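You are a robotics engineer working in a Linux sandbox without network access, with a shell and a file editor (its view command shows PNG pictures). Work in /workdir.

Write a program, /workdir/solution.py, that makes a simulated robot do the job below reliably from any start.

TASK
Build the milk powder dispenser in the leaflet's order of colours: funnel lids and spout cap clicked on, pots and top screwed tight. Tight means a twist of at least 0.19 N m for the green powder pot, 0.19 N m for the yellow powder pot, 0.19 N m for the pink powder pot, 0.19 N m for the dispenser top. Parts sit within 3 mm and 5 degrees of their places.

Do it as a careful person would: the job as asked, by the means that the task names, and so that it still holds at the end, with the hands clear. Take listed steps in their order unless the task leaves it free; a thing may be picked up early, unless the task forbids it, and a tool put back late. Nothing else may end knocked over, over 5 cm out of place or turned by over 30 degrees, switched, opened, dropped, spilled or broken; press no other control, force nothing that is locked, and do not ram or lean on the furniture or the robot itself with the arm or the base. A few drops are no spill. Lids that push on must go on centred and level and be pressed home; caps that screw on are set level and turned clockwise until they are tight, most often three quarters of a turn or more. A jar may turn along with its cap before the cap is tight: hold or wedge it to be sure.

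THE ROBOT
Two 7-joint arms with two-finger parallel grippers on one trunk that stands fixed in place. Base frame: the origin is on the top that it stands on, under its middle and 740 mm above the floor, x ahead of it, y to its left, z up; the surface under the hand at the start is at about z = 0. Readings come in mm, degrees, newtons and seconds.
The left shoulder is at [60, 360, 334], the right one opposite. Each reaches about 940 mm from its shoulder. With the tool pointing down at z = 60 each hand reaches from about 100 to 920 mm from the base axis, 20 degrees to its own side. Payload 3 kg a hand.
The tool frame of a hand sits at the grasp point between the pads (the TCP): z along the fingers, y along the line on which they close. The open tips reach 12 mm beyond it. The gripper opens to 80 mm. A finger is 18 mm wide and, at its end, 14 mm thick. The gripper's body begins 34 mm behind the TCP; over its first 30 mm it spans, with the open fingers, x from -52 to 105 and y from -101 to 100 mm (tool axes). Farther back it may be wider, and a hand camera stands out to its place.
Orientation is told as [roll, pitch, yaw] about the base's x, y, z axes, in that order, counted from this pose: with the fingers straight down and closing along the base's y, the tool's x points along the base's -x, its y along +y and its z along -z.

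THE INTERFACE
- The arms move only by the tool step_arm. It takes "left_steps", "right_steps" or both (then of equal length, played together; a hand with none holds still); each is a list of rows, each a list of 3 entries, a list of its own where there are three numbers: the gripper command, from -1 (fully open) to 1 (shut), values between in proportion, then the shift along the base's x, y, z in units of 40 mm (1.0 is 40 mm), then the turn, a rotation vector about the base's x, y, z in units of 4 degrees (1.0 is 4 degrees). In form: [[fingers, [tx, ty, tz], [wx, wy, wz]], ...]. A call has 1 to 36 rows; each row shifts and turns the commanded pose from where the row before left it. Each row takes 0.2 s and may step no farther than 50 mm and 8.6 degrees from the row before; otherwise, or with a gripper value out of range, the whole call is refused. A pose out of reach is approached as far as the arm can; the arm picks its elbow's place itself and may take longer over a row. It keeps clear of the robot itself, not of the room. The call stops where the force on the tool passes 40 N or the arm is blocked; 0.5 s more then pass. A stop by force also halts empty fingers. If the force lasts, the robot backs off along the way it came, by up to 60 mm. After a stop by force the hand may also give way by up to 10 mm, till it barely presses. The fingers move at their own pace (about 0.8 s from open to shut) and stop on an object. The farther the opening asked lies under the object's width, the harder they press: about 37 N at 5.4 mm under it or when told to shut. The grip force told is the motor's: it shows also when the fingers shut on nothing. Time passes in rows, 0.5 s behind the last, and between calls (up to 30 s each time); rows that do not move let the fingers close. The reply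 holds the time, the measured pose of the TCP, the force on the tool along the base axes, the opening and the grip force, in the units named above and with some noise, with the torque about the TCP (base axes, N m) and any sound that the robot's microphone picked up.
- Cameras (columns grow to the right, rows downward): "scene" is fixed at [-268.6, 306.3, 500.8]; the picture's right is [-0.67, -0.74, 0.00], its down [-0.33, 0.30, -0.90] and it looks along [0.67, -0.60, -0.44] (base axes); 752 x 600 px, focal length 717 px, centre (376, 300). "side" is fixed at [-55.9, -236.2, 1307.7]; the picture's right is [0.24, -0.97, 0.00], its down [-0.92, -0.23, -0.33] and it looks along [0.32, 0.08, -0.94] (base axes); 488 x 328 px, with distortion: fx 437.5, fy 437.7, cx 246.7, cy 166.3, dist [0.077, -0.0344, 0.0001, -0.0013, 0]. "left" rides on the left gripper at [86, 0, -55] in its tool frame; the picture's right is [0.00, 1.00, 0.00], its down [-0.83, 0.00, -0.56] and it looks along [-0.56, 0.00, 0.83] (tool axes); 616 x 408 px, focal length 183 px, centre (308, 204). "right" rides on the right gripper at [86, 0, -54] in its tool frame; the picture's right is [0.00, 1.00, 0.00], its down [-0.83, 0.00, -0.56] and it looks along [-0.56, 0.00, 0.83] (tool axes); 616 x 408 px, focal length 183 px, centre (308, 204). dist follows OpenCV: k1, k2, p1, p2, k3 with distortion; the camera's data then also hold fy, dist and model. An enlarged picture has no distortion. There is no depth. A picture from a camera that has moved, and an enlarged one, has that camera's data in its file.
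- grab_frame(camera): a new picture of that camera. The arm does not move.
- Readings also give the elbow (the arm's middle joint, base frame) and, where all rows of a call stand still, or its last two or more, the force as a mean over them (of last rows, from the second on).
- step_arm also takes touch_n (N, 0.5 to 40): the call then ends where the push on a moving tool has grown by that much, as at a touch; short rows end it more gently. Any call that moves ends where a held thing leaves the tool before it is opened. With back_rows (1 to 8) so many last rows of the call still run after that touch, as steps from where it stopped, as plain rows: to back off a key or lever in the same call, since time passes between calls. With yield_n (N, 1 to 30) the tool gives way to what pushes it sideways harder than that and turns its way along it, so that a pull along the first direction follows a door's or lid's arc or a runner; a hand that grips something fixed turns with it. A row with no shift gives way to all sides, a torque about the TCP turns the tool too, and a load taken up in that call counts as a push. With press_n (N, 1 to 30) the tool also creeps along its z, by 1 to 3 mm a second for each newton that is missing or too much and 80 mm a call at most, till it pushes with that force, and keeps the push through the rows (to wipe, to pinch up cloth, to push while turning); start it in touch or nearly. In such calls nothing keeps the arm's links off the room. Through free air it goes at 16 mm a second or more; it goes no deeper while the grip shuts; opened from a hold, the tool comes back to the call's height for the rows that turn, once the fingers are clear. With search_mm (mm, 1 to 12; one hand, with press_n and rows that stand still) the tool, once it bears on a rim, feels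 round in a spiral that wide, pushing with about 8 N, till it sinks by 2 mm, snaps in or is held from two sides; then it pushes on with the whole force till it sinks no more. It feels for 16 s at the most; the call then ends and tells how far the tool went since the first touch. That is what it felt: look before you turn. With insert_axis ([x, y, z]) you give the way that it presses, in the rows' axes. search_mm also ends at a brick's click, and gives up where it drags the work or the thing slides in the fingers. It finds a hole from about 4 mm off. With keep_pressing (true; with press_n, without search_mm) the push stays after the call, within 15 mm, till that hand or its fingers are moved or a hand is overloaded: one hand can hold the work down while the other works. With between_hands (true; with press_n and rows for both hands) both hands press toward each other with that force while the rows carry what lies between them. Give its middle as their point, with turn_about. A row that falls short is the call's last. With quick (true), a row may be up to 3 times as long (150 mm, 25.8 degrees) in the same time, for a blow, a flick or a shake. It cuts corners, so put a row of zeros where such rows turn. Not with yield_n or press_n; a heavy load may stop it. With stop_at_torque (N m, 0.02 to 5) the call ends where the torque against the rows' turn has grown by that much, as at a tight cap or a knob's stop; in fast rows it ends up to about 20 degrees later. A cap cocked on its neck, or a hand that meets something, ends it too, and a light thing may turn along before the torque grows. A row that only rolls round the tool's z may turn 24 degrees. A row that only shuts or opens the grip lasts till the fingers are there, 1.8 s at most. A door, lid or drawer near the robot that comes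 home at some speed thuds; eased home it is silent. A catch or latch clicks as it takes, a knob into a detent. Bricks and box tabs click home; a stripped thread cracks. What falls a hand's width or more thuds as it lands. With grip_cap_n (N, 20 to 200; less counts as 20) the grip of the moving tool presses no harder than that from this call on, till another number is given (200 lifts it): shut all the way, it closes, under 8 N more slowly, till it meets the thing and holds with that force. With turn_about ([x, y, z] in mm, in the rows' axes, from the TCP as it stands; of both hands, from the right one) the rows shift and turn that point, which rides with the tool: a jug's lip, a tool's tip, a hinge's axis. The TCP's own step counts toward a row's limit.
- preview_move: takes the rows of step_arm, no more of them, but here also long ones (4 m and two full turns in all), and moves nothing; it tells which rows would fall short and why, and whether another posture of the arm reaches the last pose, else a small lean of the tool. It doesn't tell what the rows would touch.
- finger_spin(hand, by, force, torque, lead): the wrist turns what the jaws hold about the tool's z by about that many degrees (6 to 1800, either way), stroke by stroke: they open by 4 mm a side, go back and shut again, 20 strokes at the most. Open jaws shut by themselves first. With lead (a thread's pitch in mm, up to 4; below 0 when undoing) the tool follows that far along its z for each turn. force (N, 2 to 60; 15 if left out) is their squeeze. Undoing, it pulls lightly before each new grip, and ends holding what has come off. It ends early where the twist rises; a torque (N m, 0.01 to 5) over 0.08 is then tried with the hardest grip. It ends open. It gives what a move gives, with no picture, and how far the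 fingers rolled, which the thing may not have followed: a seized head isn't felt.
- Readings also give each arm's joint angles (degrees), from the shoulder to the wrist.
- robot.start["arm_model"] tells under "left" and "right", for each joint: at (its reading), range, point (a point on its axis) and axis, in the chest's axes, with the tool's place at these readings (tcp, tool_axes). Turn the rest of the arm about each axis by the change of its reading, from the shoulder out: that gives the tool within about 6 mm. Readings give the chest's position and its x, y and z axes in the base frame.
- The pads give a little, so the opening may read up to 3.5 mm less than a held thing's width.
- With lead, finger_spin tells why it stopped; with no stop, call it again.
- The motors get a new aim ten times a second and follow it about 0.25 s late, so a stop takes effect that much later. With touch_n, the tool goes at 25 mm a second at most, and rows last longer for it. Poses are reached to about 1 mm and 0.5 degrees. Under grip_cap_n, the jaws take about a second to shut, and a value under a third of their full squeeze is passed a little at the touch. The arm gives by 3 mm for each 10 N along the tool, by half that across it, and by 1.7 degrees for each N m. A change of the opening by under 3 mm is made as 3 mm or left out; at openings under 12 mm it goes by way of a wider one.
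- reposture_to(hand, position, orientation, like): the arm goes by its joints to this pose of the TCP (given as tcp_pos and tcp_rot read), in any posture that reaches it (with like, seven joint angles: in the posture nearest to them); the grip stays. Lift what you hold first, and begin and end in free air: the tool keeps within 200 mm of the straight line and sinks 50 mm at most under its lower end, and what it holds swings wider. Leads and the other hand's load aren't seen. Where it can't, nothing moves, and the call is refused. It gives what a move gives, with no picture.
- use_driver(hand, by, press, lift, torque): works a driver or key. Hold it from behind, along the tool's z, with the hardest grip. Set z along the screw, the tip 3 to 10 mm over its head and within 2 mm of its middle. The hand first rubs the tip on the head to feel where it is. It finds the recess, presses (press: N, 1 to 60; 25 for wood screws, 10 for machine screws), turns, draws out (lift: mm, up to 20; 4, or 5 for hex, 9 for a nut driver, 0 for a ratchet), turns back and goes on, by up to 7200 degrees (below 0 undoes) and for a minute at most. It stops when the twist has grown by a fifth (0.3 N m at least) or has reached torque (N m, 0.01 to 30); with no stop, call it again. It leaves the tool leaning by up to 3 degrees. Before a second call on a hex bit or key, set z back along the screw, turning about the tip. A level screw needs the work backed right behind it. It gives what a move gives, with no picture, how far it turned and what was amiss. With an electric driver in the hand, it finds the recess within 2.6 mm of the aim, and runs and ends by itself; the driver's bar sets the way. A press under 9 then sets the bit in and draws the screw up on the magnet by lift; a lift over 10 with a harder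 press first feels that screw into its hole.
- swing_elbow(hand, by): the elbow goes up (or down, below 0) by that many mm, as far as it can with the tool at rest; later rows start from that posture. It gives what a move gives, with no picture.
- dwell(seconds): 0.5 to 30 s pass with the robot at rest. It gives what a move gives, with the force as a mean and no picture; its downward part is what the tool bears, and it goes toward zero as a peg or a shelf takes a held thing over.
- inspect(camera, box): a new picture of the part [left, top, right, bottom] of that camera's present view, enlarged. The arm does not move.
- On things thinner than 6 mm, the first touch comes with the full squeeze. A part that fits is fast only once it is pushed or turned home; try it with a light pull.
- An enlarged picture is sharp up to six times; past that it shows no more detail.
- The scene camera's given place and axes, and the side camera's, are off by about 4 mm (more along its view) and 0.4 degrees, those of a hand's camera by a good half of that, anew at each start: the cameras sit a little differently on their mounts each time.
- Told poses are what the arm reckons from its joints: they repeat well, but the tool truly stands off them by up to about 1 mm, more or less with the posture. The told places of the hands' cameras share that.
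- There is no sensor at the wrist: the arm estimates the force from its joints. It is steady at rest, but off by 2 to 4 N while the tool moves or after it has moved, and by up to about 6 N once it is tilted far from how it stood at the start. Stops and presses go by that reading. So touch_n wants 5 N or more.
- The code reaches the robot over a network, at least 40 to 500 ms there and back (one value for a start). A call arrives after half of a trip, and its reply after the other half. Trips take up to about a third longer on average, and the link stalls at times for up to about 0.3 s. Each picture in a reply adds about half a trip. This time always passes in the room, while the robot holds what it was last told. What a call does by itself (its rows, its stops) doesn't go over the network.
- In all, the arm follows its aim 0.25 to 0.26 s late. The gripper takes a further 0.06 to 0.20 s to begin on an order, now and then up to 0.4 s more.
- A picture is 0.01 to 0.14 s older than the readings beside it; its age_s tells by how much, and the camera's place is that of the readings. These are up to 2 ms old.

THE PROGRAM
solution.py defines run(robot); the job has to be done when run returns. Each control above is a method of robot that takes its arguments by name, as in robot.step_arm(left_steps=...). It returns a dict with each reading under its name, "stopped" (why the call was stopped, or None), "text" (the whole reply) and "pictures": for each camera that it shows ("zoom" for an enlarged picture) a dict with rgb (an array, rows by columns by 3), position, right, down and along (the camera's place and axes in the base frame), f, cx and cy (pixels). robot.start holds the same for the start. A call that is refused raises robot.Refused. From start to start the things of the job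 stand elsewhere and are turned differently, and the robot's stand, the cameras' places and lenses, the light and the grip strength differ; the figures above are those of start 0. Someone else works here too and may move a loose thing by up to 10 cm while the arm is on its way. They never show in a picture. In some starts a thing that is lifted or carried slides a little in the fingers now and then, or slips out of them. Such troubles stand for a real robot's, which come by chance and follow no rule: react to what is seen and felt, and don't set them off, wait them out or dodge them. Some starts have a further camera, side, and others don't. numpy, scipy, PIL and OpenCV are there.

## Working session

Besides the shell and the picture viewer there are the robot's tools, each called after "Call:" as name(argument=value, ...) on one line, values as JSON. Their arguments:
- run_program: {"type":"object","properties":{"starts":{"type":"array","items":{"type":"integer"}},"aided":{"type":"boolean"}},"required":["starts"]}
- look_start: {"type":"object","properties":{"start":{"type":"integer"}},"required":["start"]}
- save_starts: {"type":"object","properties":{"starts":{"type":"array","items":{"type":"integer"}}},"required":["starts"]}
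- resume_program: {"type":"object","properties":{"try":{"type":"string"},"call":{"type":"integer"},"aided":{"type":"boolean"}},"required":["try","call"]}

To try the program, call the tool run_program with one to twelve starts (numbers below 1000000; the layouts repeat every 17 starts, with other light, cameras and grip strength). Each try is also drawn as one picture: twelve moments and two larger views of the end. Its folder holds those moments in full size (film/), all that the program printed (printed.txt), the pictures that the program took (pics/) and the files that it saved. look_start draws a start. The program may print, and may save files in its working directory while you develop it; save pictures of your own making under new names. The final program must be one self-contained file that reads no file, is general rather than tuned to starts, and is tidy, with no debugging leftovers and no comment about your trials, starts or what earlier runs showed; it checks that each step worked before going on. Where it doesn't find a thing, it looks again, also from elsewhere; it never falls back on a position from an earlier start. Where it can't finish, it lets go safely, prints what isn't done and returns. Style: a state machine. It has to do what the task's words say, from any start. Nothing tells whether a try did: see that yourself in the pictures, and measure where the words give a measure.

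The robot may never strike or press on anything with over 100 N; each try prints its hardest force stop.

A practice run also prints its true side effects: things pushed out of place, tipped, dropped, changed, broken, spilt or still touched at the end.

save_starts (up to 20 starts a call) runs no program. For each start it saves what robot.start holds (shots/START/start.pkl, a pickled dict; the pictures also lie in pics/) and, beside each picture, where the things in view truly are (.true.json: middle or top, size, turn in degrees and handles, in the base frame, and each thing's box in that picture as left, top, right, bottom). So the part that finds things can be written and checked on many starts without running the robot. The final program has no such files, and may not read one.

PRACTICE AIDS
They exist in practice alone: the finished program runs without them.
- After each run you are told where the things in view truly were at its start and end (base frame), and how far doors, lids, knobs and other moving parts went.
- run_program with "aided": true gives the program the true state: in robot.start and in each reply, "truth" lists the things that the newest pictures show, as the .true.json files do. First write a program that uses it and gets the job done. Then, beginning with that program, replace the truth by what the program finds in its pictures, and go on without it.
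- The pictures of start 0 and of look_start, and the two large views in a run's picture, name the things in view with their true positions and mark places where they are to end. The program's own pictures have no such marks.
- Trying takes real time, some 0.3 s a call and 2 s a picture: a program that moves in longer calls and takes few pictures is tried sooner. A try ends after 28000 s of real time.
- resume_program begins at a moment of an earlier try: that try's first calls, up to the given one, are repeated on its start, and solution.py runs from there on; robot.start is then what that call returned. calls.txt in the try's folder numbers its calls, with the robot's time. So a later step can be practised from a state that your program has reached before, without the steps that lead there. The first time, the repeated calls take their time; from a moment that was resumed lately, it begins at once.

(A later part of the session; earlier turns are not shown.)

```bash
cd /workdir && cat src/20_room.py src/30_rig.py
```

```text
# ---------------------------------------------------------------------- room

LEAFLET_HALF_WIDTH = 210.0
LEAFLET_FOOT, LEAFLET_TOP = np.array([-90.0, 4.0]), np.array([60.0, 263.0])
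LEAFLET_BACK, WALL = 98.0, 150.0


@dataclass
class Leaflet:
    """The leaning card; its axes run to its right, toward the wall behind it, and up."""
    middle: np.ndarray
    yaw: float

    def local(self, points):
        return (points - at(self.middle, 0)) @ rot_z(self.yaw)

    def face(self, across, down):
        """Points of the printed face, by fractions of its width and height from the top left."""
        across, down = np.broadcast_arrays(np.asarray(across, float), np.asarray(down, float))
        side = LEAFLET_TOP + down[..., None] * (LEAFLET_FOOT - LEAFLET_TOP)
        local = np.concatenate([((2 * across - 1) * LEAFLET_HALF_WIDTH)[..., None], side], -1)
        return local @ rot_z(self.yaw).T + at(self.middle, 0)

    def distance(self, points):
        """Distance to the card or the wall."""
        u, n, z = np.moveaxis(self.local(points), -1, 0)
        run, rise = unit(LEAFLET_TOP - LEAFLET_FOOT)
        front = (LEAFLET_FOOT[0] - n) * rise + (z - LEAFLET_FOOT[1]) * run
        section = np.maximum(np.maximum(front, z - LEAFLET_TOP[1] - 3), n - LEAFLET_BACK)
        beside = np.abs(u) - LEAFLET_HALF_WIDTH
        card = np.hypot(np.maximum(section, 0), np.maximum(beside, 0)) + np.minimum(np.maximum(section, beside), 0)
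        return np.minimum(card, WALL - n)


@dataclass
class Scene:
    """What one arm has to keep clear of. Gaps are counted beyond a safety margin."""
    arm: Arm
    posts: np.ndarray
    leaflet: Leaflet
    other: np.ndarray
    opening: float = None
    load: np.ndarray = None
    floor: float = None

    def _posts_gap(self, body):
        """Posts are upright cylinders: rows of x, y, radius, top."""
        x, y, radius, top = self.posts.T
        beside = np.hypot(body[..., 0:1] - x, body[..., 1:2] - y) - radius
        above = body[..., 2:3] - top
        outside = np.hypot(np.maximum(beside, 0), np.maximum(above, 0)) + np.minimum(np.maximum(beside, above), 0)
        return (outside - body[..., 3:]).min((-1, -2))

    def _leaflet_gap(self, body):
        if self.leaflet is None:
            return np.full(body.shape[:-2], 1e3)
        return (self.leaflet.distance(body[..., :3]) - body[..., 3]).min(-1)

    def hand_gap(self, pos, axes):
        """Without a floor, the fingers and their load may go down to the table."""
        body = self.arm.hand_balls(pos, axes, self.opening, self.load)
        lowest = body[..., 2] - body[..., 3]
        above = lowest[..., :len(PALM)].min(-1) - 6 if self.floor is None else lowest.min(-1) - self.floor
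        return np.min([self._posts_gap(body) - 4, self._leaflet_gap(body) - 10, above,
                       gap_between(body, MAST) - 8, gap_between(body, self.other) - 8], 0)

    def gap(self, joints):
        joints = np.asarray(joints, float)
        if joints.ndim > 2 or len(joints) > 200:
            flat = joints.reshape(-1, 7)
            return np.concatenate([self.gap(flat[i:i + 200]) for i in range(0, len(flat), 200)]).reshape(joints.shape[:-1])
        (foot, upper, fore, wrist), tool = self.arm.link_balls(joints)
        hand = self.arm.hand_balls(*tool, self.opening, self.load)
        links = np.concatenate([upper, fore, wrist], -2)
        trunk = np.concatenate([foot, upper], -2)
        return np.min([self.hand_gap(*tool), self._posts_gap(links) - 12, self._leaflet_gap(links) - 18,
                       (links[..., 2] - links[..., 3]).min(-1) - (self.floor or 0) - 15,
                       gap_between(links, MAST) - 12, gap_between(links, self.other) - 20,
                       gap_between(np.concatenate([wrist, hand], -2), trunk) - 8,
                       gap_between(hand, fore) - 5], 0)

    def path_gap(self, paths):
        """Least gap along predicted straight moves; negative where a joint would run out."""
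        return np.minimum(self.gap(paths).min(-1), 10 * (self.arm.slack(paths).min(-1) - 2))


class Route:
    """Joins two postures by free straight lines in joint space, with two trees grown toward each other."""
    SPREAD = np.array([60.0, 45, 50, 45, 60, 45, 70])

    def __init__(self, scene, start, goal):
        self.scene, self.ends = scene, np.array([start, goal])
        self.end_gaps = scene.gap(self.ends)
        self.random = np.random.default_rng(0)
        self.wish = 0.0

    def find(self):
        """The postures after the start, or None."""
        for self.wish, rounds in ((16.0, 150), (0.0, 900)):
            trees = [[(self.ends[0], None)], [(self.ends[1], None)]]
            for turn in range(rounds):
                grown, met = trees[turn % 2], trees[1 - turn % 2]
                if turn:
                    self._grow(grown, self._sample(grown))
                if self._grow(met, grown[-1][0]):
                    path = self._branch(trees[0][-1])[::-1] + self._branch(trees[1][-1])[1:]
                    return self._shortened(path)[1:]
        return None

    def _spare(self, joints):
        """The gap beyond what is asked for; near a tight end, less is asked."""
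        away = np.abs(joints[:, None] - self.ends) @ JOINT_LEVER
        return self.scene.gap(joints) - np.minimum((self.end_gaps - 2 + 0.02 * away).min(-1), self.wish)

    def _advance(self, a, b):
        """The farthest free posture on the line from a to b, and whether that is b."""
        line = np.linspace(a, b, int(np.abs(b - a) @ JOINT_LEVER / 20) + 2)
        for first in range(0, len(line), 24):
            blocked = np.flatnonzero(self._spare(line[first:first + 24]) < 0)
            if len(blocked):
                return line[max(first + blocked[0] - 3, 0)], False
        return b, True

    def _sample(self, tree):
        """The freest of a few postures, near the tree or near the direct line."""
        if self.random.uniform() < 0.5:
            centre = tree[self.random.integers(len(tree))][0]
        else:
            centre = self.ends[0] + self.random.uniform() * (self.ends[1] - self.ends[0])
        aims = centre + self.random.uniform(0.15, 1.0) * self.SPREAD * self.random.normal(size=(8, 7))
        aims = np.clip(aims, self.scene.arm.low + 4, self.scene.arm.high - 4)
        return aims[np.argmax(np.minimum(self.scene.gap(aims), 60))]

    def _grow(self, tree, aim):
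        near = tree[int(np.argmin(np.abs(np.array([node[0] for node in tree]) - aim) @ JOINT_LEVER))]
        end, arrived = self._advance(near[0], aim)
        if arrived or np.any(end != near[0]):
            tree.append((end, near))
        return arrived

    @staticmethod
    def _branch(node):
        chain = []
        while node:
            chain.append(node[0])
            node = node[1]
        return chain

    def _shortened(self, path):
        if len(path) == 2:
            return path
        for _ in range(2):
            path = [*(p for a, b in zip(path, path[1:]) for p in np.linspace(a, b, 4)[:-1]), path[-1]][::-1]
            short, i = [path[0]], 0
            while i < len(path) - 1:
                i = next(j for j in range(len(path) - 1, i, -1) if j == i + 1 or self._advance(path[i], path[j])[1])
                short.append(path[i])
            path = short
        return path

# -------------------------------------------------------------------- moving

class Rig:
    """The robot's controls, with the readings of both arms kept up to date."""

    def __init__(self, robot):
        self.robot = robot
        self.arms = [Arm(name, robot.start) for name in ("right", "left")]
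        self.sounds = []

    def other(self, arm):
        return self.arms[arm is self.arms[0]]

    def call(self, control, **arguments):
        try:
            reply = getattr(self.robot, control)(**arguments)
        except self.robot.Refused as refusal:
            raise Trouble(f"{control} was refused: {refusal}") from refusal
        if "left_tcp_pos" in reply:
            for arm in self.arms:
                arm.read(reply)
        self.sounds += [line for line in reply["text"].split("\n") if line.startswith("heard")]
        return reply

    def heard(self, *words):
        return any(word in sound for sound in self.sounds for word in words)

    def step(self, arm, shift=(0, 0, 0), turn=(0, 0, 0), pace=20.0, spin=8.0, rows=1, may_stop=False, **options):
        """Shifts and turns the tool evenly. Tells whether the move was stopped early."""
        count = int(np.ceil(max(norm(shift) / pace, norm(turn) / spin, rows)))
        row = [float(1 - arm.opening / 40), (np.array(shift) / count / 40).tolist(), (np.array(turn) / count / 4).tolist()]
        for done in range(0, count, 36):
            reply = self.call("step_arm", **{f"{arm.name}_steps": [row] * min(36, count - done)}, **options)
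            if reply["stopped"] and not may_stop:
                raise Trouble(f"the {arm.name} hand was stopped: {reply['stopped']}")
            if "out of reach" in reply["text"]:
                raise Trouble(f"the {arm.name} hand fell short")
            if reply["stopped"]:
                return True
        return False

    def move(self, arm, pos, axes=None, **options):
        """Straight move to a pose."""
        turn = np.zeros(3) if axes is None else vec_of(axes @ arm.axes.T)
        return self.step(arm, pos - arm.pos, turn, **options)

    def settle(self, arm, pos, axes, within=0.5):
        """Straight move, repeated until the measured pose agrees."""
        for _ in range(3):
            if norm(pos - arm.pos) <= within and norm(vec_of(axes @ arm.axes.T)) <= within:
                break
            self.move(arm, pos, axes, pace=12.0)

    def grip(self, arm, opening, **options):
        arm.opening = opening
        self.step(arm, **options)

    def travel(self, scene, goal):
        """Moves by the joints along a free route. Tells whether there was one."""
        arm = scene.arm
        route = Route(scene, arm.joints, goal).find()
        for start, end in zip([arm.joints] + route, route) if route else ():
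            self.reposture(arm, start, end)
        return route is not None

    def reposture(self, arm, start, end, depth=0):
        """One line in joint space, cut into pieces along which the tool goes nearly straight."""
        span = np.abs(end - start)
        if span.max() < 0.3:
            return
        track = arm.tool(np.linspace(start, end, 9))[0]
        straight = norm(track - np.linspace(track[0], track[-1], 9)).max() < 40 and span[:6].max() < 70
        if straight or depth >= 4:
            pos, axes = arm.tool(end)
            angles = angles_of(axes @ TOOL_DOWN)
            try:
                reply = self.call("reposture_to", hand=arm.name, position=pos.tolist(),
                                  orientation=angles.tolist(), like=end.tolist())
            except Trouble:
                if depth >= 2:
                    raise
            else:
                if reply["stopped"] or norm(arm.pos - pos) > 8:
                    raise Trouble(f"the {arm.name} arm did not arrive: {reply['stopped']}")
                return
        middle = (start + end) / 2
        self.reposture(arm, start, middle, depth + 1)
        self.reposture(arm, middle, end, depth + 1)
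```

```bash
cd /workdir && cat src/40_plan.py src/45_view.py
```

```text
# ------------------------------------------------------------------ planning

HOVER = 60.0
TRAVEL_FLOOR = 54.0
LOOKOUT_HEIGHT = 480.0
PEEK = np.array([-52.0, 0.0, 38.0])
STROKE = 185.0
TWIST_ROOM = 36.0
STANDOFF = 65.0
HOLD_BELOW = 11.0
YAWS = np.arange(-180.0, 180.0, 15.0)
LEANS = (15.0, -15.0, 30.0, -30.0)


@dataclass
class Way:
    """A way to do something with one arm; its path begins where the arm has to travel to."""
    score: float
    arm: Arm
    axes: np.ndarray
    path: np.ndarray


def best_first(ways):
    return sorted(ways, key=lambda way: -way.score)


def lean_of(axes):
    return np.degrees(np.arcsin(-axes[2, 0]))


def back_off(axes):
    """Along the fingers, until they are higher than any loose part."""
    return HOVER * axes[..., 2] / axes[..., 2:, 2]


def peek_shift(axes):
    """From where a held part lands to where the hand's camera sees the stack past it."""
    return PEEK[0] * unit(axes[..., 0] * [1, 1, 0]) + PEEK[2] * UP


class Planner:
    """Picks arms, postures and places that keep clear of everything known."""

    def __init__(self, rig, table):
        self.rig, self.table = rig, table

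    def scene(self, arm, without=(), other=None, **options):
        """By default the other arm counts as it stands."""
        other = self.rig.other(arm).all_balls() if other is None else other
        stands = [[*each.shoulder[:2], STAND_RADIUS, STAND_HEIGHT] for each in self.rig.arms]
        return Scene(arm, np.vstack([self.table.posts(without), stands]), self.table.leaflet, other, **options)

    def scene_alone(self, arm, without=(), **options):
        """The other arm is taken to make way, so only its foot and shoulder count."""
        other = self.rig.other(arm)
        foot = np.vstack([placed(FOOT[0][1], *other.frames(other.joints)[0]), [*other.shoulder, 95.0]])
        return self.scene(arm, without, foot, **options)

    @staticmethod
    def _comfort(arm, paths):
        """Prefers room at the joints' ends, the elbow up, and little motion from where the arm stands."""
        first = paths[:, 0]
        elbow = arm.frames(first)[4][0][:, 2]
        return (0.4 * np.minimum(arm.slack(paths).min(-1), 15) - 0.03 * np.maximum(560 - elbow, 0)
                - 0.03 * np.abs(first[:, 2]) - 0.003 * (np.abs(first - arm.joints) @ JOINT_LEVER))

    def _ways(self, scene, poses, approach, step=8.0, keep=240):
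        """Free ways into the given tool poses, best first. approach(joints, axes) gives the paths to check."""
        arm = scene.arm
        poses = [(pos, axes) for pos, axes in poses if scene.hand_gap(pos, axes) > 0]
        found = [(axes, joints) for pos, axes in poses for joints in arm.postures(pos, axes, step)]
        if not found:
            return []
        axes, joints = (np.array(column) for column in zip(*found))
        gap = scene.gap(joints)
        rank = np.where(gap > 0, np.minimum(gap, 18) + self._comfort(arm, joints[:, None]), -np.inf)
        best = [i for i in np.argsort(-rank)[:keep] if gap[i] > 0]
        if not best:
            return []
        paths = approach(joints[best], axes[best])
        gap = scene.path_gap(paths)
        score = np.minimum(gap, 18) + self._comfort(arm, paths)
        return [Way(score[k], arm, axes[best[k]], paths[k]) for k in np.argsort(-score) if gap[k] > 0]

    def grasps(self, arm, part, xy=None, lean=0.0, without=()):
        """Ways to take a part from above, or to set it down at xy."""
        level, up = part.kind.grip_level(lean), tool_axes(0.0, lean)[2]
        load = Grip(part, -level * up, up).balls() if lean else NO_LOAD
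        scene = self.scene_alone(arm, [part, *without], opening=part.kind.opening, load=load)
        pos = at(part.xy if xy is None else xy, level)
        return self._ways(scene, [(pos, tool_axes(yaw, lean)) for yaw in YAWS],
                          lambda joints, axes: arm.follow(joints, back_off(axes))[:, ::-1])

    def fittings(self, arm, part, xy, foot):
        """Ways to bring a part onto the stack and, if it screws, through one stroke."""
        def approach(joints, axes):
            above = arm.follow(joints, PEEK[2] * UP)
            aside = arm.follow(above[:, -1], peek_shift(axes) * [1, 1, 0])
            turned = arm.follow(joints, turn=-STROKE * UP)[:, ::3] if part.kind.screws else joints[:, None]
            return np.concatenate([aside[:, ::-2], above[:, ::-2], turned], 1)

        scene = self.scene_alone(arm, [part, *self.table.stack], opening=part.kind.opening, load=NO_LOAD)
        pos = at(xy, foot + part.kind.grip_height)
        return self._ways(scene, [(pos, tool_axes(yaw)) for yaw in YAWS[::2]], approach, step=10.0, keep=120)

    def holds(self, turner, part):
        """Ways for the other hand to take the lid under a part from the side, the least lift of the stack first.

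        Each comes with the turner's roll before it grips and with that lift. The holder waits clear of the
        turner and above the loose parts until the stack is lifted."""
        def approach(joints, axes):
            back = holder.follow(joints, -STANDOFF * axes[..., 2])
            wait = holder.follow(back[:, -1], rise * UP - farther * axes[..., 2])
            return np.concatenate([back[:, :-1:2], wait[:, :-1:2], wait[:, -1:]], 1)[:, ::-1]

        holder, level = self.rig.other(turner), part.foot - HOLD_BELOW
        own = self.scene_alone(turner, self.table.stack, opening=part.kind.opening)
        for lift in np.arange(max(0.0, 122 - level), max(231 - level, 45), 22.0):
            found = []
            rise = max(0.0, 172 - level - lift)
            poses = [(at(part.xy, level + lift), tool_axes(yaw, 90.0)) for yaw in YAWS]
            for roll in (0.0, 45.0, 90.0, 135.0, 180.0):
                rolled = turner.follow(turner.joints, turn=roll * UP)
                lifted = turner.follow(rolled[-1], lift * UP)
                twisted = turner.follow(lifted[-1], turn=-TWIST_ROOM * UP)
                if own.path_gap(np.concatenate([rolled, lifted, twisted])) <= 0:
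                    continue
                other = np.concatenate(turner.all_balls(twisted[[0, -1]], part.kind.grip_width))
                scene = self.scene(holder, self.table.stack, other, opening=80.0)
                before = self.scene(holder, (), np.concatenate(turner.all_balls(lifted[::3])), opening=80.0)
                for farther in (0.0, 40.0, 80.0):
                    ways = self._ways(scene, poses, approach, keep=40)
                    clear = [way for way in ways[:12] if before.gap(way.path[:1])[0] > 2]
                    if clear or not ways:
                        found += [(roll, lift, way) for way in clear[:2]]
                        break
            yield from sorted(found, key=lambda option: -option[2].score)

    def lookouts(self, arm, xy, yaw):
        return self._ways(self.scene_alone(arm), [(at(xy, LOOKOUT_HEIGHT), tool_axes(yaw))],
                          lambda joints, axes: joints[:, None], step=4.0)

    def rolls(self, arm, part):
        """Ways to hover over a part with room for half a turn of the hand."""
        poses = [(at(part.xy, POT.grip_height + HOVER), tool_axes(yaw)) for yaw in YAWS[::2]]
        return self._ways(self.scene_alone(arm), poses, lambda joints, axes: arm.follow(joints, turn=-180 * UP)[:, ::2])

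    def way_out(self, arm, needed):
        """A posture in which this arm is out of the space that the other one needs; None if it is already."""
        if gap_between(arm.all_balls(), needed) > 70:
            return None
        options = []
        for bearing in np.arange(-80.0, 71.0, 15.0):
            heading = bearing * arm.mirror[1]
            for reach, height in ((330, 560), (430, 480), (560, 420)):
                pos = at(arm.shoulder[:2] + reach * rot_z(heading)[:2, 0], height)
                joints = arm.postures(pos, tool_axes(heading), step=3.0, slack=8.0)
                options += list(joints[np.argsort(np.abs(joints[:, 2]) + np.abs(joints[:, 4]))[:1]])
        options = np.array(options)
        gap = self.scene(arm).gap(options)
        away = np.array([gap_between(arm.all_balls(joints), needed) for joints in options])
        score = np.minimum(away, 170) + 2 * np.minimum(gap, 25) - 0.02 * (np.abs(options - arm.joints) @ JOINT_LEVER)
        return options[np.argmax(np.where(gap > 0, score, -np.inf))]

    def free_spots(self, part, room):
        """Places between the robot and the things that were found, so on the table, with room around them."""
        known = [p.xy for p in self.table.parts if p.xy is not None] + [arm.shoulder[:2] for arm in self.rig.arms]
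        known += list(self.table.leaflet.face([0, 1], 1)[:, :2]) + self.table.vacated
        hull = cv2.convexHull(np.array(known, np.float32))
        grid = np.stack(np.meshgrid(np.arange(120.0, 700, 20), np.arange(-500.0, 400, 20)), -1).reshape(-1, 2)
        grid = np.vstack([part.xy, grid[[cv2.pointPolygonTest(hull, tuple(xy), True) > 10 for xy in grid]]])
        posts = self.table.posts([part])
        free = (norm(grid[:, None] - posts[:, :2]) - posts[:, 2]).min(-1) - part.kind.radius
        points = np.c_[grid, np.full(len(grid), 100.0)]
        walls = np.minimum(self.table.leaflet.distance(points), norm(grid) - 80)
        return grid[(free >= room) & (walls >= 135)]

    def _reach_margin(self, spots):
        """How well places lie in the reach of both arms."""
        reach = np.array([norm(spots - arm.shoulder[:2]) for arm in self.rig.arms])
        return np.minimum(reach.min(0) - 300, 760 - reach.max(0))

    def better_spot(self, arm, part, lean, takers):
        """Where this leaning hand can set a part down for one of the takers to lift it straight."""
        spots = self.free_spots(part, 22.0)
        spots = spots[norm(spots - self.table.stack[0].xy) > 125]
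        rank = np.minimum(self._reach_margin(spots), 60) - 0.1 * norm(spots - part.xy)
        for xy in spots[np.argsort(-rank)][:60:3]:
            straight = [way for taker in takers for way in self.grasps(taker, part, xy)[:1]]
            if any(way.score > 4 for way in straight) and self.grasps(arm, part, xy, lean):
                return xy
        return None

    def site(self, steps):
        """Where the stack shall stand: in easy reach of both arms, and in the way of no part that is fetched later."""
        base, *later = steps
        spots = self.free_spots(base, 14.0)
        margin = self._reach_margin(spots)
        spots, margin = spots[margin > 0], margin[margin > 0]
        if not len(spots):
            raise Trouble("there is no free place to build on")
        worst, total = np.full(len(spots), 30.0), np.zeros(len(spots))
        for i, part in enumerate(later):
            height = 52.0 + 27 * i + 18 * (i > 0)
            best = np.full(len(spots), -30.0)
            for arm in self.rig.arms:
                ways = self.grasps(arm, part, without=steps[:i + 1])
                for way in ways[::len(ways) // 40 + 1]:
                    body = arm.all_balls(way.path[-1])
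                    body = body[body[:, 2] - body[:, 3] < height + 10]
                    gap = (norm(spots[:, None] - body[:, :2]) - body[:, 3]).min(-1) - base.kind.radius - 8
                    best = np.maximum(best, np.minimum(gap, 30) - max(0.0, 10 - way.score))
            if best.max() > -30:
                worst, total = np.minimum(worst, best), total + best
        stays = norm(spots - base.xy) < 1
        return spots[np.argmax(worst + 0.1 * total + 0.2 * np.minimum(margin, 80) + 6 * stays)]


# ------------------------------------------------------------------ pictures

OPPONENT = np.array([[0.33, 0.707, 0.408], [0.33, -0.707, 0.408], [0.33, 0.0, -0.816]], np.float32)
RING = rot_z(np.arange(0.0, 360.0, 5.0))[:, :, 0]


class View:
    """A picture as log brightness and two colour axes, with its camera and the balls that may block its sight."""

    def __init__(self, picture, eye, blockers):
        self.eye = eye
        self.axes = np.array([picture[key] for key in ("right", "down", "along")], float).T
        self.focal, self.centre = float(picture["f"]), np.array([picture["cx"], picture["cy"]]) - 0.5
        self.image = np.log(np.asarray(picture["rgb"], np.float32) + 10) @ OPPONENT
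        self.blockers = blockers[norm(blockers[:, :3] - self.eye) > blockers[:, 3] + 8]

    def pixels(self, points):
        local = (points - self.eye) @ self.axes
        return self.centre + self.focal * local[..., :2] / np.maximum(local[..., 2:], 1e-3)

    def scale(self, point):
        """Pixels to a millimetre."""
        return self.focal / max((point - self.eye) @ self.axes[:, 2], 1.0)

    def frames(self, points):
        pixels = self.pixels(points)
        return np.all((pixels > 2) & (pixels < np.array(self.image.shape[1::-1]) - 3), -1)

    def sees(self, points, margin=0.0):
        """Whether points lie in the picture with no part of the robot before them."""
        length = norm(points - self.eye)[..., None]
        offset = self.blockers[:, :3] - self.eye
        along = (points - self.eye) @ offset.T / length
        nearest = np.clip(along, 0, length)
        square = (offset * offset).sum(-1) - 2 * nearest * along + nearest ** 2
        return self.frames(points) & np.all(square > (self.blockers[:, 3] + margin) ** 2, -1)

    def open_pixels(self):
        """A picture that is one where nothing of the robot is in the way."""
        rows, columns = self.image.shape[:2]
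        pixels = np.stack(np.meshgrid(np.arange(4, columns, 8), np.arange(4, rows, 8)), -1)
        rays = np.dstack([(pixels - self.centre) / self.focal, np.ones(pixels.shape[:2])]) @ self.axes.T
        return cv2.resize(self.sees(self.eye + 2000 * rays).astype(np.float32), (columns, rows))

    def sample(self, image, points):
        pixels = self.pixels(points).astype(np.float32).reshape(-1, 2)
        rows = np.resize(pixels, (len(pixels) // 512 + 1, 512, 2))
        values = cv2.remap(image, rows, None, cv2.INTER_LINEAR, borderMode=cv2.BORDER_REPLICATE)
        return values.reshape(-1, *image.shape[2:])[:len(pixels)].reshape(points.shape[:-1] + image.shape[2:])

    def slopes(self, blur):
        """Both derivatives of the picture; a step of one gives a peak of one."""
        soft = cv2.GaussianBlur(self.image, (0, 0), blur)
        return [cv2.Sobel(soft, cv2.CV_32F, *order, scale=0.31 * np.hypot(blur, 1)) for order in ((1, 0), (0, 1))]


def outline(pieces, eye):
    """Points on the edges that round pieces on one axis show to an eye, and the edges' directions there.

    Pieces are pairs of a profile and the height of its foot; all is in their own frame."""
    points, tangents, on_rim = [], [], []
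    heading = np.degrees(np.arctan2(eye[1], eye[0]))
    for profile, foot in pieces:
        radius, height, sharp = (np.array(profile) + [0, foot, 0]).T
        normals = unit(np.c_[np.diff(height), -np.diff(radius)])
        for k in range(1, len(profile) - 1):
            ring = RING[::1 if radius[k] > 15 else 2]
            place = radius[k] * ring + height[k] * UP
            before, after = (((n[0] * ring + n[1] * UP) * (eye - place)).sum(-1) > 0 for n in normals[k - 1:k + 1])
            shown = (before != after) | (before & after & bool(sharp[k]))
            points += list(place[shown])
            tangents += list(np.cross(UP, ring[shown]))
            on_rim += list((before != after)[shown])
            (nr, nz), length = normals[k], np.hypot(radius[k + 1] - radius[k], height[k + 1] - height[k])
            cosine = (nr * radius[k] + nz * (height[k] - eye[2])) / max(nr * norm(eye[:2]), 1e-6)
            for side in (-1, 1) if abs(cosine) < 1 and length > 3 else ():
                out = rot_z(heading + side * np.degrees(np.arccos(cosine)))[:, 0]
                a, b = (radius[i] * out + height[i] * UP for i in (k, k + 1))
                line = np.linspace(a, b, int(length * norm(np.cross(unit(b - a), unit(eye - a))) / 2.5) + 3)[1:-1]
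                points += list(line)
                tangents += [unit(b - a)] * len(line)
                on_rim += [True] * len(line)
    points = np.array(points)
    sight = points[:, None] + unit(eye - points)[:, None] * np.arange(1.0, 130.0)[:, None]
    free = np.ones(len(points), bool)
    for profile, foot in pieces:
        radius, height, _ = np.array(profile).T
        inside = norm(sight[..., :2]) < np.interp(sight[..., 2] - foot, height, radius, 0, 0) - 0.15
        free &= ~inside.any(-1)
    return points[free], np.array(tangents)[free], np.array(on_rim)[free]


@dataclass
class Fit:
    foot: np.ndarray
    up: np.ndarray
    quality: float


def fit_outline(view, pieces, foot, axes, reach, trust=0.0):
    """Moves round pieces until their outline lies on the picture's edges.

    They start with their foot there and upright in the given axes; reach tells how far they may shift along those
    axes and tip about the second one, in mm and degrees; trust how much staying put is worth."""
    reach = np.array(reach, float)
    free = np.flatnonzero(reach)
    pivot = pieces[-1][1] + pieces[-1][0][-1][1] / 2
    scale = view.scale(foot + pivot * axes[:, 2])

    def pose(values):
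        full = np.zeros(np.shape(values)[:-1] + (4,))
        full[..., free] = values
        turned = axes @ rot_y(full[..., 3])
        return foot + full[..., :3] @ axes.T + pivot * (axes[:, 2] - turned[..., 2]), turned

    def scorer(values, blur):
        origin, turned = pose(values)
        points, tangents, on_rim = outline(pieces, (view.eye - origin) @ turned)
        seen = view.sees(origin + points @ turned.T)
        points, tangents, weights = points[seen], tangents[seen], np.where(on_rim[seen], 1.0, 0.5)
        run = unit(view.pixels(origin + (points + 0.1 * tangents) @ turned.T) - view.pixels(origin + points @ turned.T))
        slopes = view.slopes(max(blur * scale, 0.7))

        def score(values):
            origin, turned = pose(values)
            placed_points = origin[..., None, :] + points @ np.swapaxes(turned, -1, -2)
            du, dv = (view.sample(slope, placed_points) for slope in slopes)
            across, along = norm(du * run[:, 1:] - dv * run[:, :1]), norm(du * run[:, :1] + dv * run[:, 1:])
            strength = np.maximum(across - along, 0)
            doubt = trust * np.log1p(((4 * values / reach[free]) ** 2).sum(-1))
            return strength / (strength + 0.12) @ weights / max(weights.sum(), 25.0) - doubt
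        return score

    pitch = max(1.3, 0.8 / scale)
    steps = np.array([pitch, pitch, 1.5 * pitch, 3 * pitch])[free]
    ranges = [np.linspace(-r, r, 2 * int(np.ceil(r / s)) + 1) for r, s in zip(reach[free], steps)]
    grid = np.stack(np.meshgrid(*ranges), -1).reshape(-1, len(free))
    score = scorer(np.zeros(len(free)), 0.6 * pitch)
    values = grid[np.argmax(np.concatenate([score(grid[i:i + 500]) for i in range(0, len(grid), 500)]))]
    for blur in (0.6, 0.3):
        score = scorer(values, blur)
        simplex = values + np.vstack([0 * steps, np.diag(steps * blur)])
        result = minimize(lambda v: -score(v), values, method="Nelder-Mead",
                          options={"initial_simplex": simplex, "xatol": 0.03, "fatol": 1e-4})
        values = result.x
    origin, turned = pose(values)
    return Fit(origin, turned[:, 2], -result.fun)
```

```bash
cd /workdir && cat src/50_eyes.py tmp/dev.py
```

```text
# ------------------------------------------------------------------- finding

GOOD_FIT, SURE_FIT = 0.33, 0.48
REACH = 900.0
IN_HAND_ERROR = np.array([1.5, 1.5, 1.5, 3.0])
IN_HAND_NOISE = np.array([0.7, 9.0, 1.0, 2.0])


def colour_match(contrast, colour):
    """From 0 to 1: how well a contrast against a grey ground is that of this colour."""
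    chroma = contrast[..., 1] + 1j * contrast[..., 2]
    if colour == "white":
        return np.clip(contrast[..., 0] / 0.3, 0, 1) * np.clip(2 - np.abs(chroma) / 0.1, 0, 1)
    chroma = chroma * np.exp(-1j * np.radians(HUES[colour]))
    return np.clip((chroma.real - 2 * np.abs(chroma.imag)) / 0.18, 0, 1)


def likeness(view, part, spots):
    """From 0 to 1: how much of the part's colour shows where it would be if it stood at these spots."""
    kind = part.kind
    middles = np.c_[spots, np.full(len(spots), part.foot + kind.height / 2)][:, None]
    ground = np.median(view.sample(view.image, middles + (kind.radius + 8 + 0.4 * kind.height) * RING[::5]), 1)
    body = view.sample(view.image, middles + kind.radius * np.vstack([0.8 * RING[::9], 0.55 * RING[4::18]]))
    return colour_match(body - ground[:, None], part.colour).mean(-1)


def find_leaflet(views):
    """The pose of the card whose edges show best, with a mark from 0 to 1."""
    def border(margin):
        along, down = np.linspace(0.04, 0.96, 8), np.linspace(0.1, 0.95, 5)
        across = np.r_[along, along[::2], 0 * down + margin / 420, 0 * down + 1 - margin / 420]
        down = np.r_[0 * along + 1 - margin / 300, 0 * along[::2] + margin / 300, down, down]
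        return Leaflet(np.zeros(2), 0.0).face(across, down)

    def marks(poses, margin):
        inner, outer = (border(m) @ np.swapaxes(rot_z(poses[:, 2]), 1, 2) + poses[:, None] * [1, 1, 0] for m in (margin, -margin))
        total, count = 0.0, 0.0
        for view, (light, clear) in zip(views, images):
            shown = view.sample(clear, inner) * view.sample(clear, outer)
            step = np.tanh((view.sample(light, inner) - view.sample(light, outer)) / 0.2)
            total, count = total + (shown * step).sum(-1), count + shown.sum(-1)
        return total / (0.5 * count + 8 * len(views))

    images = [(cv2.GaussianBlur(view.image[..., 0], (0, 0), 0.8), view.open_pixels()) for view in views]
    poses = np.stack(np.meshgrid(np.arange(150.0, REACH, 16), np.arange(-600.0, 600, 16), np.arange(-170.0, -9, 4)), -1).reshape(-1, 3)
    behind = (unit(poses[:, :2]) * rot_z(poses[:, 2])[:, :2, 1]).sum(-1)
    poses = poses[(behind > 0.3) & (norm(poses[:, :2]) > 300) & (norm(poses[:, :2]) < REACH)]
    coarse = np.concatenate([marks(poses[i:i + 5000], 14.0) for i in range(0, len(poses), 5000)])
    nudges = np.stack(np.meshgrid(*[np.linspace(-1, 1, 7)] * 3), -1).reshape(-1, 3) * [12, 12, 3]
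    poses = poses[np.argsort(-coarse)[:30]]
    for size, margin in ((1.0, 6.0), (0.35, 4.0)):
        poses = (poses[:, None] + size * nudges).reshape(-1, 3)
        fine = marks(poses, margin)
        poses = poses[np.argsort(-fine)[:10]]
    return Leaflet(poses[0, :2], poses[0, 2]), fine.max()


def read_order(view, leaflet):
    """The order of colours in the leaflet's first eight cells, or None where it is not clear."""
    shares = np.zeros((4, len(HUES)))
    for cell in range(8):
        across, down = np.meshgrid(cell % 4 + np.linspace(0.1, 0.9, 24), cell // 4 + np.linspace(0.05, 0.7, 20))
        points = leaflet.face(across / 4, 0.12 + 0.29 * down).reshape(-1, 3)
        seen, colours = view.sees(points), view.sample(view.image, points)
        if seen.mean() > 0.7:
            contrast = colours[seen] - np.median(colours[seen], 0)
            shares[cell // 2] += [colour_match(contrast, colour).mean() for colour in HUES]
    order = shares.argmax(1)
    ranked = np.sort(shares, 1)
    if len(set(order)) < 4 or np.any(ranked[:, -1] < 1.5 * ranked[:, -2] + 0.01):
        return None
    return [list(HUES)[i] for i in order]


class Eyes:
    """Finds and measures things with the hands' cameras."""

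    def __init__(self, rig, table):
        self.rig, self.table = rig, table
        self.lens, self.mount = {}, {}
        for arm in rig.arms:
            picture = rig.robot.start["pictures"][arm.name]
            self.mount[arm] = (np.array(picture["position"]) - arm.pos) @ arm.axes
            self.lens[arm] = View(picture, self.mount[arm], NO_LOAD)
            self.lens[arm].axes = arm.axes.T @ self.lens[arm].axes
        self.bias = np.zeros(4)

    def view(self, arm, point=None, size=50.0, loaded=True):
        """A new picture; with a point, enlarged so as to show that far around it."""
        if point is None:
            picture = self.rig.call("grab_frame", camera=arm.name)["pictures"][arm.name]
        else:
            lens, local = self.lens[arm], (point - arm.pos) @ arm.axes
            whole = np.array(lens.image.shape[1::-1]) / 2
            stretch = norm(local - lens.eye) * lens.scale(local) / lens.focal
            half = whole * np.clip(size * lens.scale(local) * stretch / whole[1], 1 / 6, 1)
            middle = np.clip(lens.pixels(local), half, 2 * whole - half)
            picture = self.rig.call("inspect", camera=arm.name, box=[*map(float, np.r_[middle - half, middle + half])])["pictures"]["zoom"]
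        own = arm.all_balls()
        own = own if loaded else own[:len(own) - len(arm.load)]
        blockers = np.vstack([MAST, own, self.rig.other(arm).all_balls()])
        return View(picture, arm.pos + arm.axes @ self.mount[arm], blockers)

    def _fit(self, view, part, xy, reach, depth=0.0):
        pieces = [(p.kind.profile, p.foot) for p in self.table.pile(part)][-3:]
        fit = fit_outline(view, pieces, at(xy, 0), np.eye(3), (reach, reach, depth, 0))
        fit.quality *= min(1.0, 1.5 * likeness(view, part, fit.foot[None, :2])[0])
        return fit

    def _identify(self, arm, xy, rivals):
        """Which of the rivals stands near xy, and where; None if none does. A lid is told by its dark spout."""
        view = self.view(arm, at(xy, rivals[0].foot + rivals[0].kind.height / 2), 70.0)
        best, found = SURE_FIT, None
        for part in rivals:
            fit = self._fit(view, part, xy, 22.0)
            mouth = fit.foot + (part.top - 1) * UP
            inner, outer = (np.median(view.sample(view.image, mouth + radius * RING[::9])[:, 0]) for radius in (4, 17))
            self.note("candidate", part, xy, fit.quality, inner - outer)
            if fit.quality > best and (part in self.table.stack or (inner < outer - 0.4) == (part.kind is LID)):
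                best, found = fit.quality, (part, fit.foot)
        return found

    def _in_sight(self, view, part, spots):
        """Whether the part would show at these spots, in line with no other thing."""
        middles = np.c_[spots, np.full(len(spots), part.foot + part.kind.height / 2)]
        sight = middles[:, None] + np.linspace(0, 0.9, 30)[:, None] * (view.eye - middles)[:, None]
        shown = view.sees(middles[:, None] + part.kind.radius * RING[::9]).all(-1)
        shown &= self.table.leaflet.distance(sight).min(-1) > 12
        for other in self.table.parts:
            if other.xy is not None and other is not self.table.held and other not in self.table.pile(part):
                miss = norm(np.cross(unit(middles - view.eye), other.middle - view.eye))
                shown &= miss > np.hypot(other.kind.radius, other.kind.height / 2) + 6
        return shown

    def _candidates(self, view, part):
        """Places that show the part's colour and that no known part accounts for, best first."""
        spots = np.stack(np.meshgrid(np.arange(-300.0, REACH, 6), np.arange(-REACH, REACH, 6)), -1).reshape(-1, 2)
        spots = spots[(norm(spots) < REACH) & view.frames(np.c_[spots, np.full(len(spots), part.foot)])]
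        if part.xy is not None:
            spots = spots[(norm(spots - part.xy) < 130) & (norm(spots - part.xy) > 30)]
        marks = likeness(view, part, spots) if len(spots) else np.zeros(0)
        spots = spots[np.argsort(-marks)[:min((marks > 0.6).sum(), 1500)]]
        while len(spots := spots[self._in_sight(view, part, spots)]):
            near = norm(spots - spots[0]) < 1.6 * part.kind.radius
            yield spots[near][:12].mean(0)
            spots = spots[~near]

    def read_leaflet(self):
        """Finds the leaflet and gives its order of colours, or None."""
        views = [self.view(arm) for arm in self.rig.arms]
        leaflet, mark = find_leaflet(views)
        self.note("leaflet", leaflet, mark)
        if mark < 0.45:
            return None
        middle = leaflet.face(0.5, 0.45)
        for arm in sorted(self.rig.arms, key=lambda arm: norm(arm.pos - middle)):
            order = read_order(self.view(arm, middle, 220.0), leaflet)
            if order:
                self.table.leaflet = leaflet
                return order
        return None

    def scan(self, arm):
        """Checks the known places in one wide picture, and takes a close look at colours that show elsewhere."""
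        table, view = self.table, self.view(arm)
        parts = [p for p in table.stack if p.kind is not CAP][-1:] + table.loose()
        unsure = []
        for part in parts:
            if part.xy is None or not self._in_sight(view, part, part.xy[None])[0]:
                unsure.append(part)
            elif likeness(view, part, part.xy + 5 * RING[::18, :2]).max() < 0.35:
                table.place(part, None)
                unsure.append(part)
            elif norm(part.middle - view.eye) < 280 and part not in table.stack:
                fit = self._fit(view, part, part.xy, 12.0)
                if fit.quality > SURE_FIT:
                    table.place(part, fit.foot)
        for part in unsure:
            for xy in islice(self._candidates(view, part), 3):
                found = self._identify(arm, xy, [part] + [p for p in unsure if p.colour == part.colour and p is not part])
                if found:
                    table.place(*found)
                    if found[0] is part:
                        break

    def measure(self, arm, part, depth=4.0):
        """Where the foot of the part's pile is seen, from near by; None if it is not there."""
        fit = self._fit(self.view(arm, part.middle, part.kind.radius + 24), part, part.xy, 6.0 + depth, depth)
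        self.note("measure", part, fit.foot, fit.quality)
        return fit.foot if fit.quality > GOOD_FIT else None

    def locate(self, arm, part):
        """Notes the part's exact place. Its apparent size and the table's known level both tell its distance."""
        foot = self.measure(arm, part)
        if foot is None:
            return False
        sight = at(foot, part.middle[2]) - arm.pos - arm.axes @ self.mount[arm]
        self.table.place(part, foot - 0.5 * sight * foot[2] / sight[2])
        return True

    def calibrate(self, arm, sightings):
        """Corrects the camera's place from one part's foot as seen with the hand in different turns."""
        rows = np.vstack([np.c_[np.eye(3)[:, :2], -axes] for _, axes in sightings])
        feet = np.concatenate([foot for foot, _ in sightings])
        solution = np.linalg.lstsq(rows, feet, rcond=None)[0]
        self.note("calibrate", arm.name, solution, rows @ solution - feet)
        if np.abs(rows @ solution - feet).max() > 1.5 or norm(solution[2:]) > 12:
            return False
        self.mount[arm] = self.mount[arm] + solution[2:]
        return True

    def in_hand(self, arm, fresh=False):
        """Notes how the held part sits now. What a fresh grip seems to be off by is taken as the camera's error."""
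        grip = self.table.grip
        kind = grip.part.kind
        foot, up = arm.pos + arm.axes @ grip.foot, arm.axes @ grip.up
        axes = np.c_[np.cross(arm.axes[:, 1], up), arm.axes[:, 1], up]
        view = self.view(arm, foot + up * kind.height / 2, kind.radius + 22, loaded=False)
        fit = fit_outline(view, [(kind.profile, 0.0)], foot, axes, (7, 1.3, 9, 12), trust=0.02)
        shift = (fit.foot - foot + (fit.up - up) * kind.height / 2) @ axes
        change = np.r_[shift, np.degrees(np.arcsin(fit.up @ axes[:, 0]))]
        self.note("in_hand", grip.part, change, fit.quality, fresh)
        if fit.quality < GOOD_FIT:
            return False
        if fresh:
            self.bias = np.clip(change, -IN_HAND_ERROR, IN_HAND_ERROR)
        change = change - self.bias
        if np.any(np.abs(change) > IN_HAND_NOISE):
            tipped = axes @ rot_y(change[3] if abs(change[3]) > IN_HAND_NOISE[3] else 0.0)[:, 2]
            foot = foot + axes @ (change[:3] * [1, 0, 1]) + (up - tipped) * kind.height / 2
            grip.foot, grip.up = (foot - arm.pos) @ arm.axes, tipped @ arm.axes
            arm.load = grip.balls()
        return True

    def note(self, *what):
        pass


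import pickle, time, traceback, builtins
LOG = open('log.txt', 'w')
def print(*a):
    builtins.print(*a, file=LOG, flush=True)
    if not str(a[0]).startswith((' ', '[')): builtins.print(*a)
np.set_printoptions(precision=2, suppress=True, linewidth=220)
class DevEyes(Eyes):
    """Logs against the truth (where there is one) and saves the pictures."""
    def __init__(self, rig, table):
        super().__init__(rig, table)
        self.T = {}; self.n = 0; self.calls = 0
        self.take(rig.robot.start)
        call = rig.call
        def spy(control, **k):
            self.calls += 1
            r = call(control, **k); self.take(r); self.last = r
            extra = [l for l in r['text'].split('\n') if 'heard' in l or 'reach' in l or 'left the' in l or 'slid' in l or 'slip' in l]
            if extra and control != 'inspect': print('   call', self.calls, control, [e[:200] for e in extra])
            return r
        rig.call = spy
    def take(self, r):
        for t in r.get('truth', []):
            o = self.T.get(t['name'])
            if o and not self.table.held and t['name'] not in [p.name for p in self.table.stack] and norm(np.subtract(t['centre'], o['centre'])) > 3: print('   TRUTH MOVED', t['name'], o['centre'], t['centre'], t['tilt'])
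            self.T[t['name']] = t
    def view(self, arm, point=None, size=50.0, loaded=True):
        v = super().view(arm, point, size, loaded); self.arm = arm
        c = self.last['pictures']['zoom' if point is not None else arm.name]
        d = dict(c); d['rgb'] = cv2.imencode('.png', c['rgb'])[1]; self.n += 1; g = self.table.grip
        pickle.dump(dict(tag=traceback.extract_stack(limit=2)[0].name, arm=arm.name, cam=d, eye=v.eye, blockers=v.blockers, part=None, point=point, truth=dict(self.T), pos=arm.pos, axes=arm.axes, joints={a.name: a.joints for a in self.rig.arms},
                         stack=[p.name for p in self.table.stack], held=g and (g.part.name, g.foot, g.up), known={p.name: p.xy for p in self.table.parts}, leaflet=self.table.leaflet and (self.table.leaflet.middle, self.table.leaflet.yaw), call=self.calls), open(f'shot_{self.n:03d}.pkl', 'wb'))
        return v
    def err(self, part, xy):
        t = self.T.get(part.name)
        return 'no truth' if t is None or xy is None else xy[:2] - t['centre'][:2]
    def scan(self, arm):
        before = {p: p.xy for p in self.table.parts}; n = self.n + 1
        super().scan(arm)
        print(f'  scan #{n} {arm.name}', *[f'{p.name[:3]}{p.kind.name[-3:]} {"LOST" if p.xy is None else np.round(self.err(p, p.xy)) if self.T else p.xy.round()}' for p in self.table.parts if p.xy is not before[p]])
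    def note(self, what, *a):
        if what == 'candidate': print(f'    cand #{self.n}', a[0].name, a[1].round(), '%.2f %.2f' % a[2:])
        elif what == 'measure': print(f'  measure #{self.n}', a[0].name, self.arm.name, 'err', self.err(a[0], a[1]), 'z %.1f q %.2f' % (a[1][2], a[2]), 'tilt', self.T.get(a[0].name, {}).get('tilt'))
        elif what == 'in_hand':
            g = self.table.grip; t = self.T.get(a[0].name); arm = self.arm
            true = t and (np.array(t['centre']) - arm.pos - arm.axes @ (g.foot + g.up * a[0].kind.height / 2)) @ (arm.axes @ TOOL_DOWN if abs(g.lean) < 9 else arm.axes)
            print(f'  in_hand #{self.n}', a[0].name, a[1] - (0 if a[3] else self.bias), 'q %.2f' % a[2], 'fresh' if a[3] else '', 'true', true, t and t['tilt'], 'w', arm.width)
        elif what == 'twist': print('      twist %.2f' % a[0])
        elif what in ('pressed', 'twisted') and self.T:
            self.rig.call('grab_frame', camera='scene'); part = a[0]
            seat = self.table.seat_of(part); x, b, c = self.T[part.name], self.T[seat.name], self.T[self.table.stack[0].name]
            print(' ', what, part.name, *a[1:], 'true z', x['foot_top_z'][0] - b['foot_top_z'][0], 'rel', (x['yaw'] - b['yaw']) % 360, 'base', c['centre'], c['tilt'])
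        else: print(' ', what, *[x.name if isinstance(x, Part) else round(x, 2) if isinstance(x, float) else x for x in a])
Eyes = DevEyes
def run(robot):
    job = Job(robot); go = job.go
    def spy(ways):
        arm = go(ways); print(f'[{job.eyes.calls}] {traceback.extract_stack(limit=2)[0].name} {job.part.name if len(job.fast) < 10 else ""} {arm.name} score {job.way.score:.0f} lean {lean_of(job.way.axes):.0f} spot {job.spot}'); return arm
    job.go = spy
    job.run()
```

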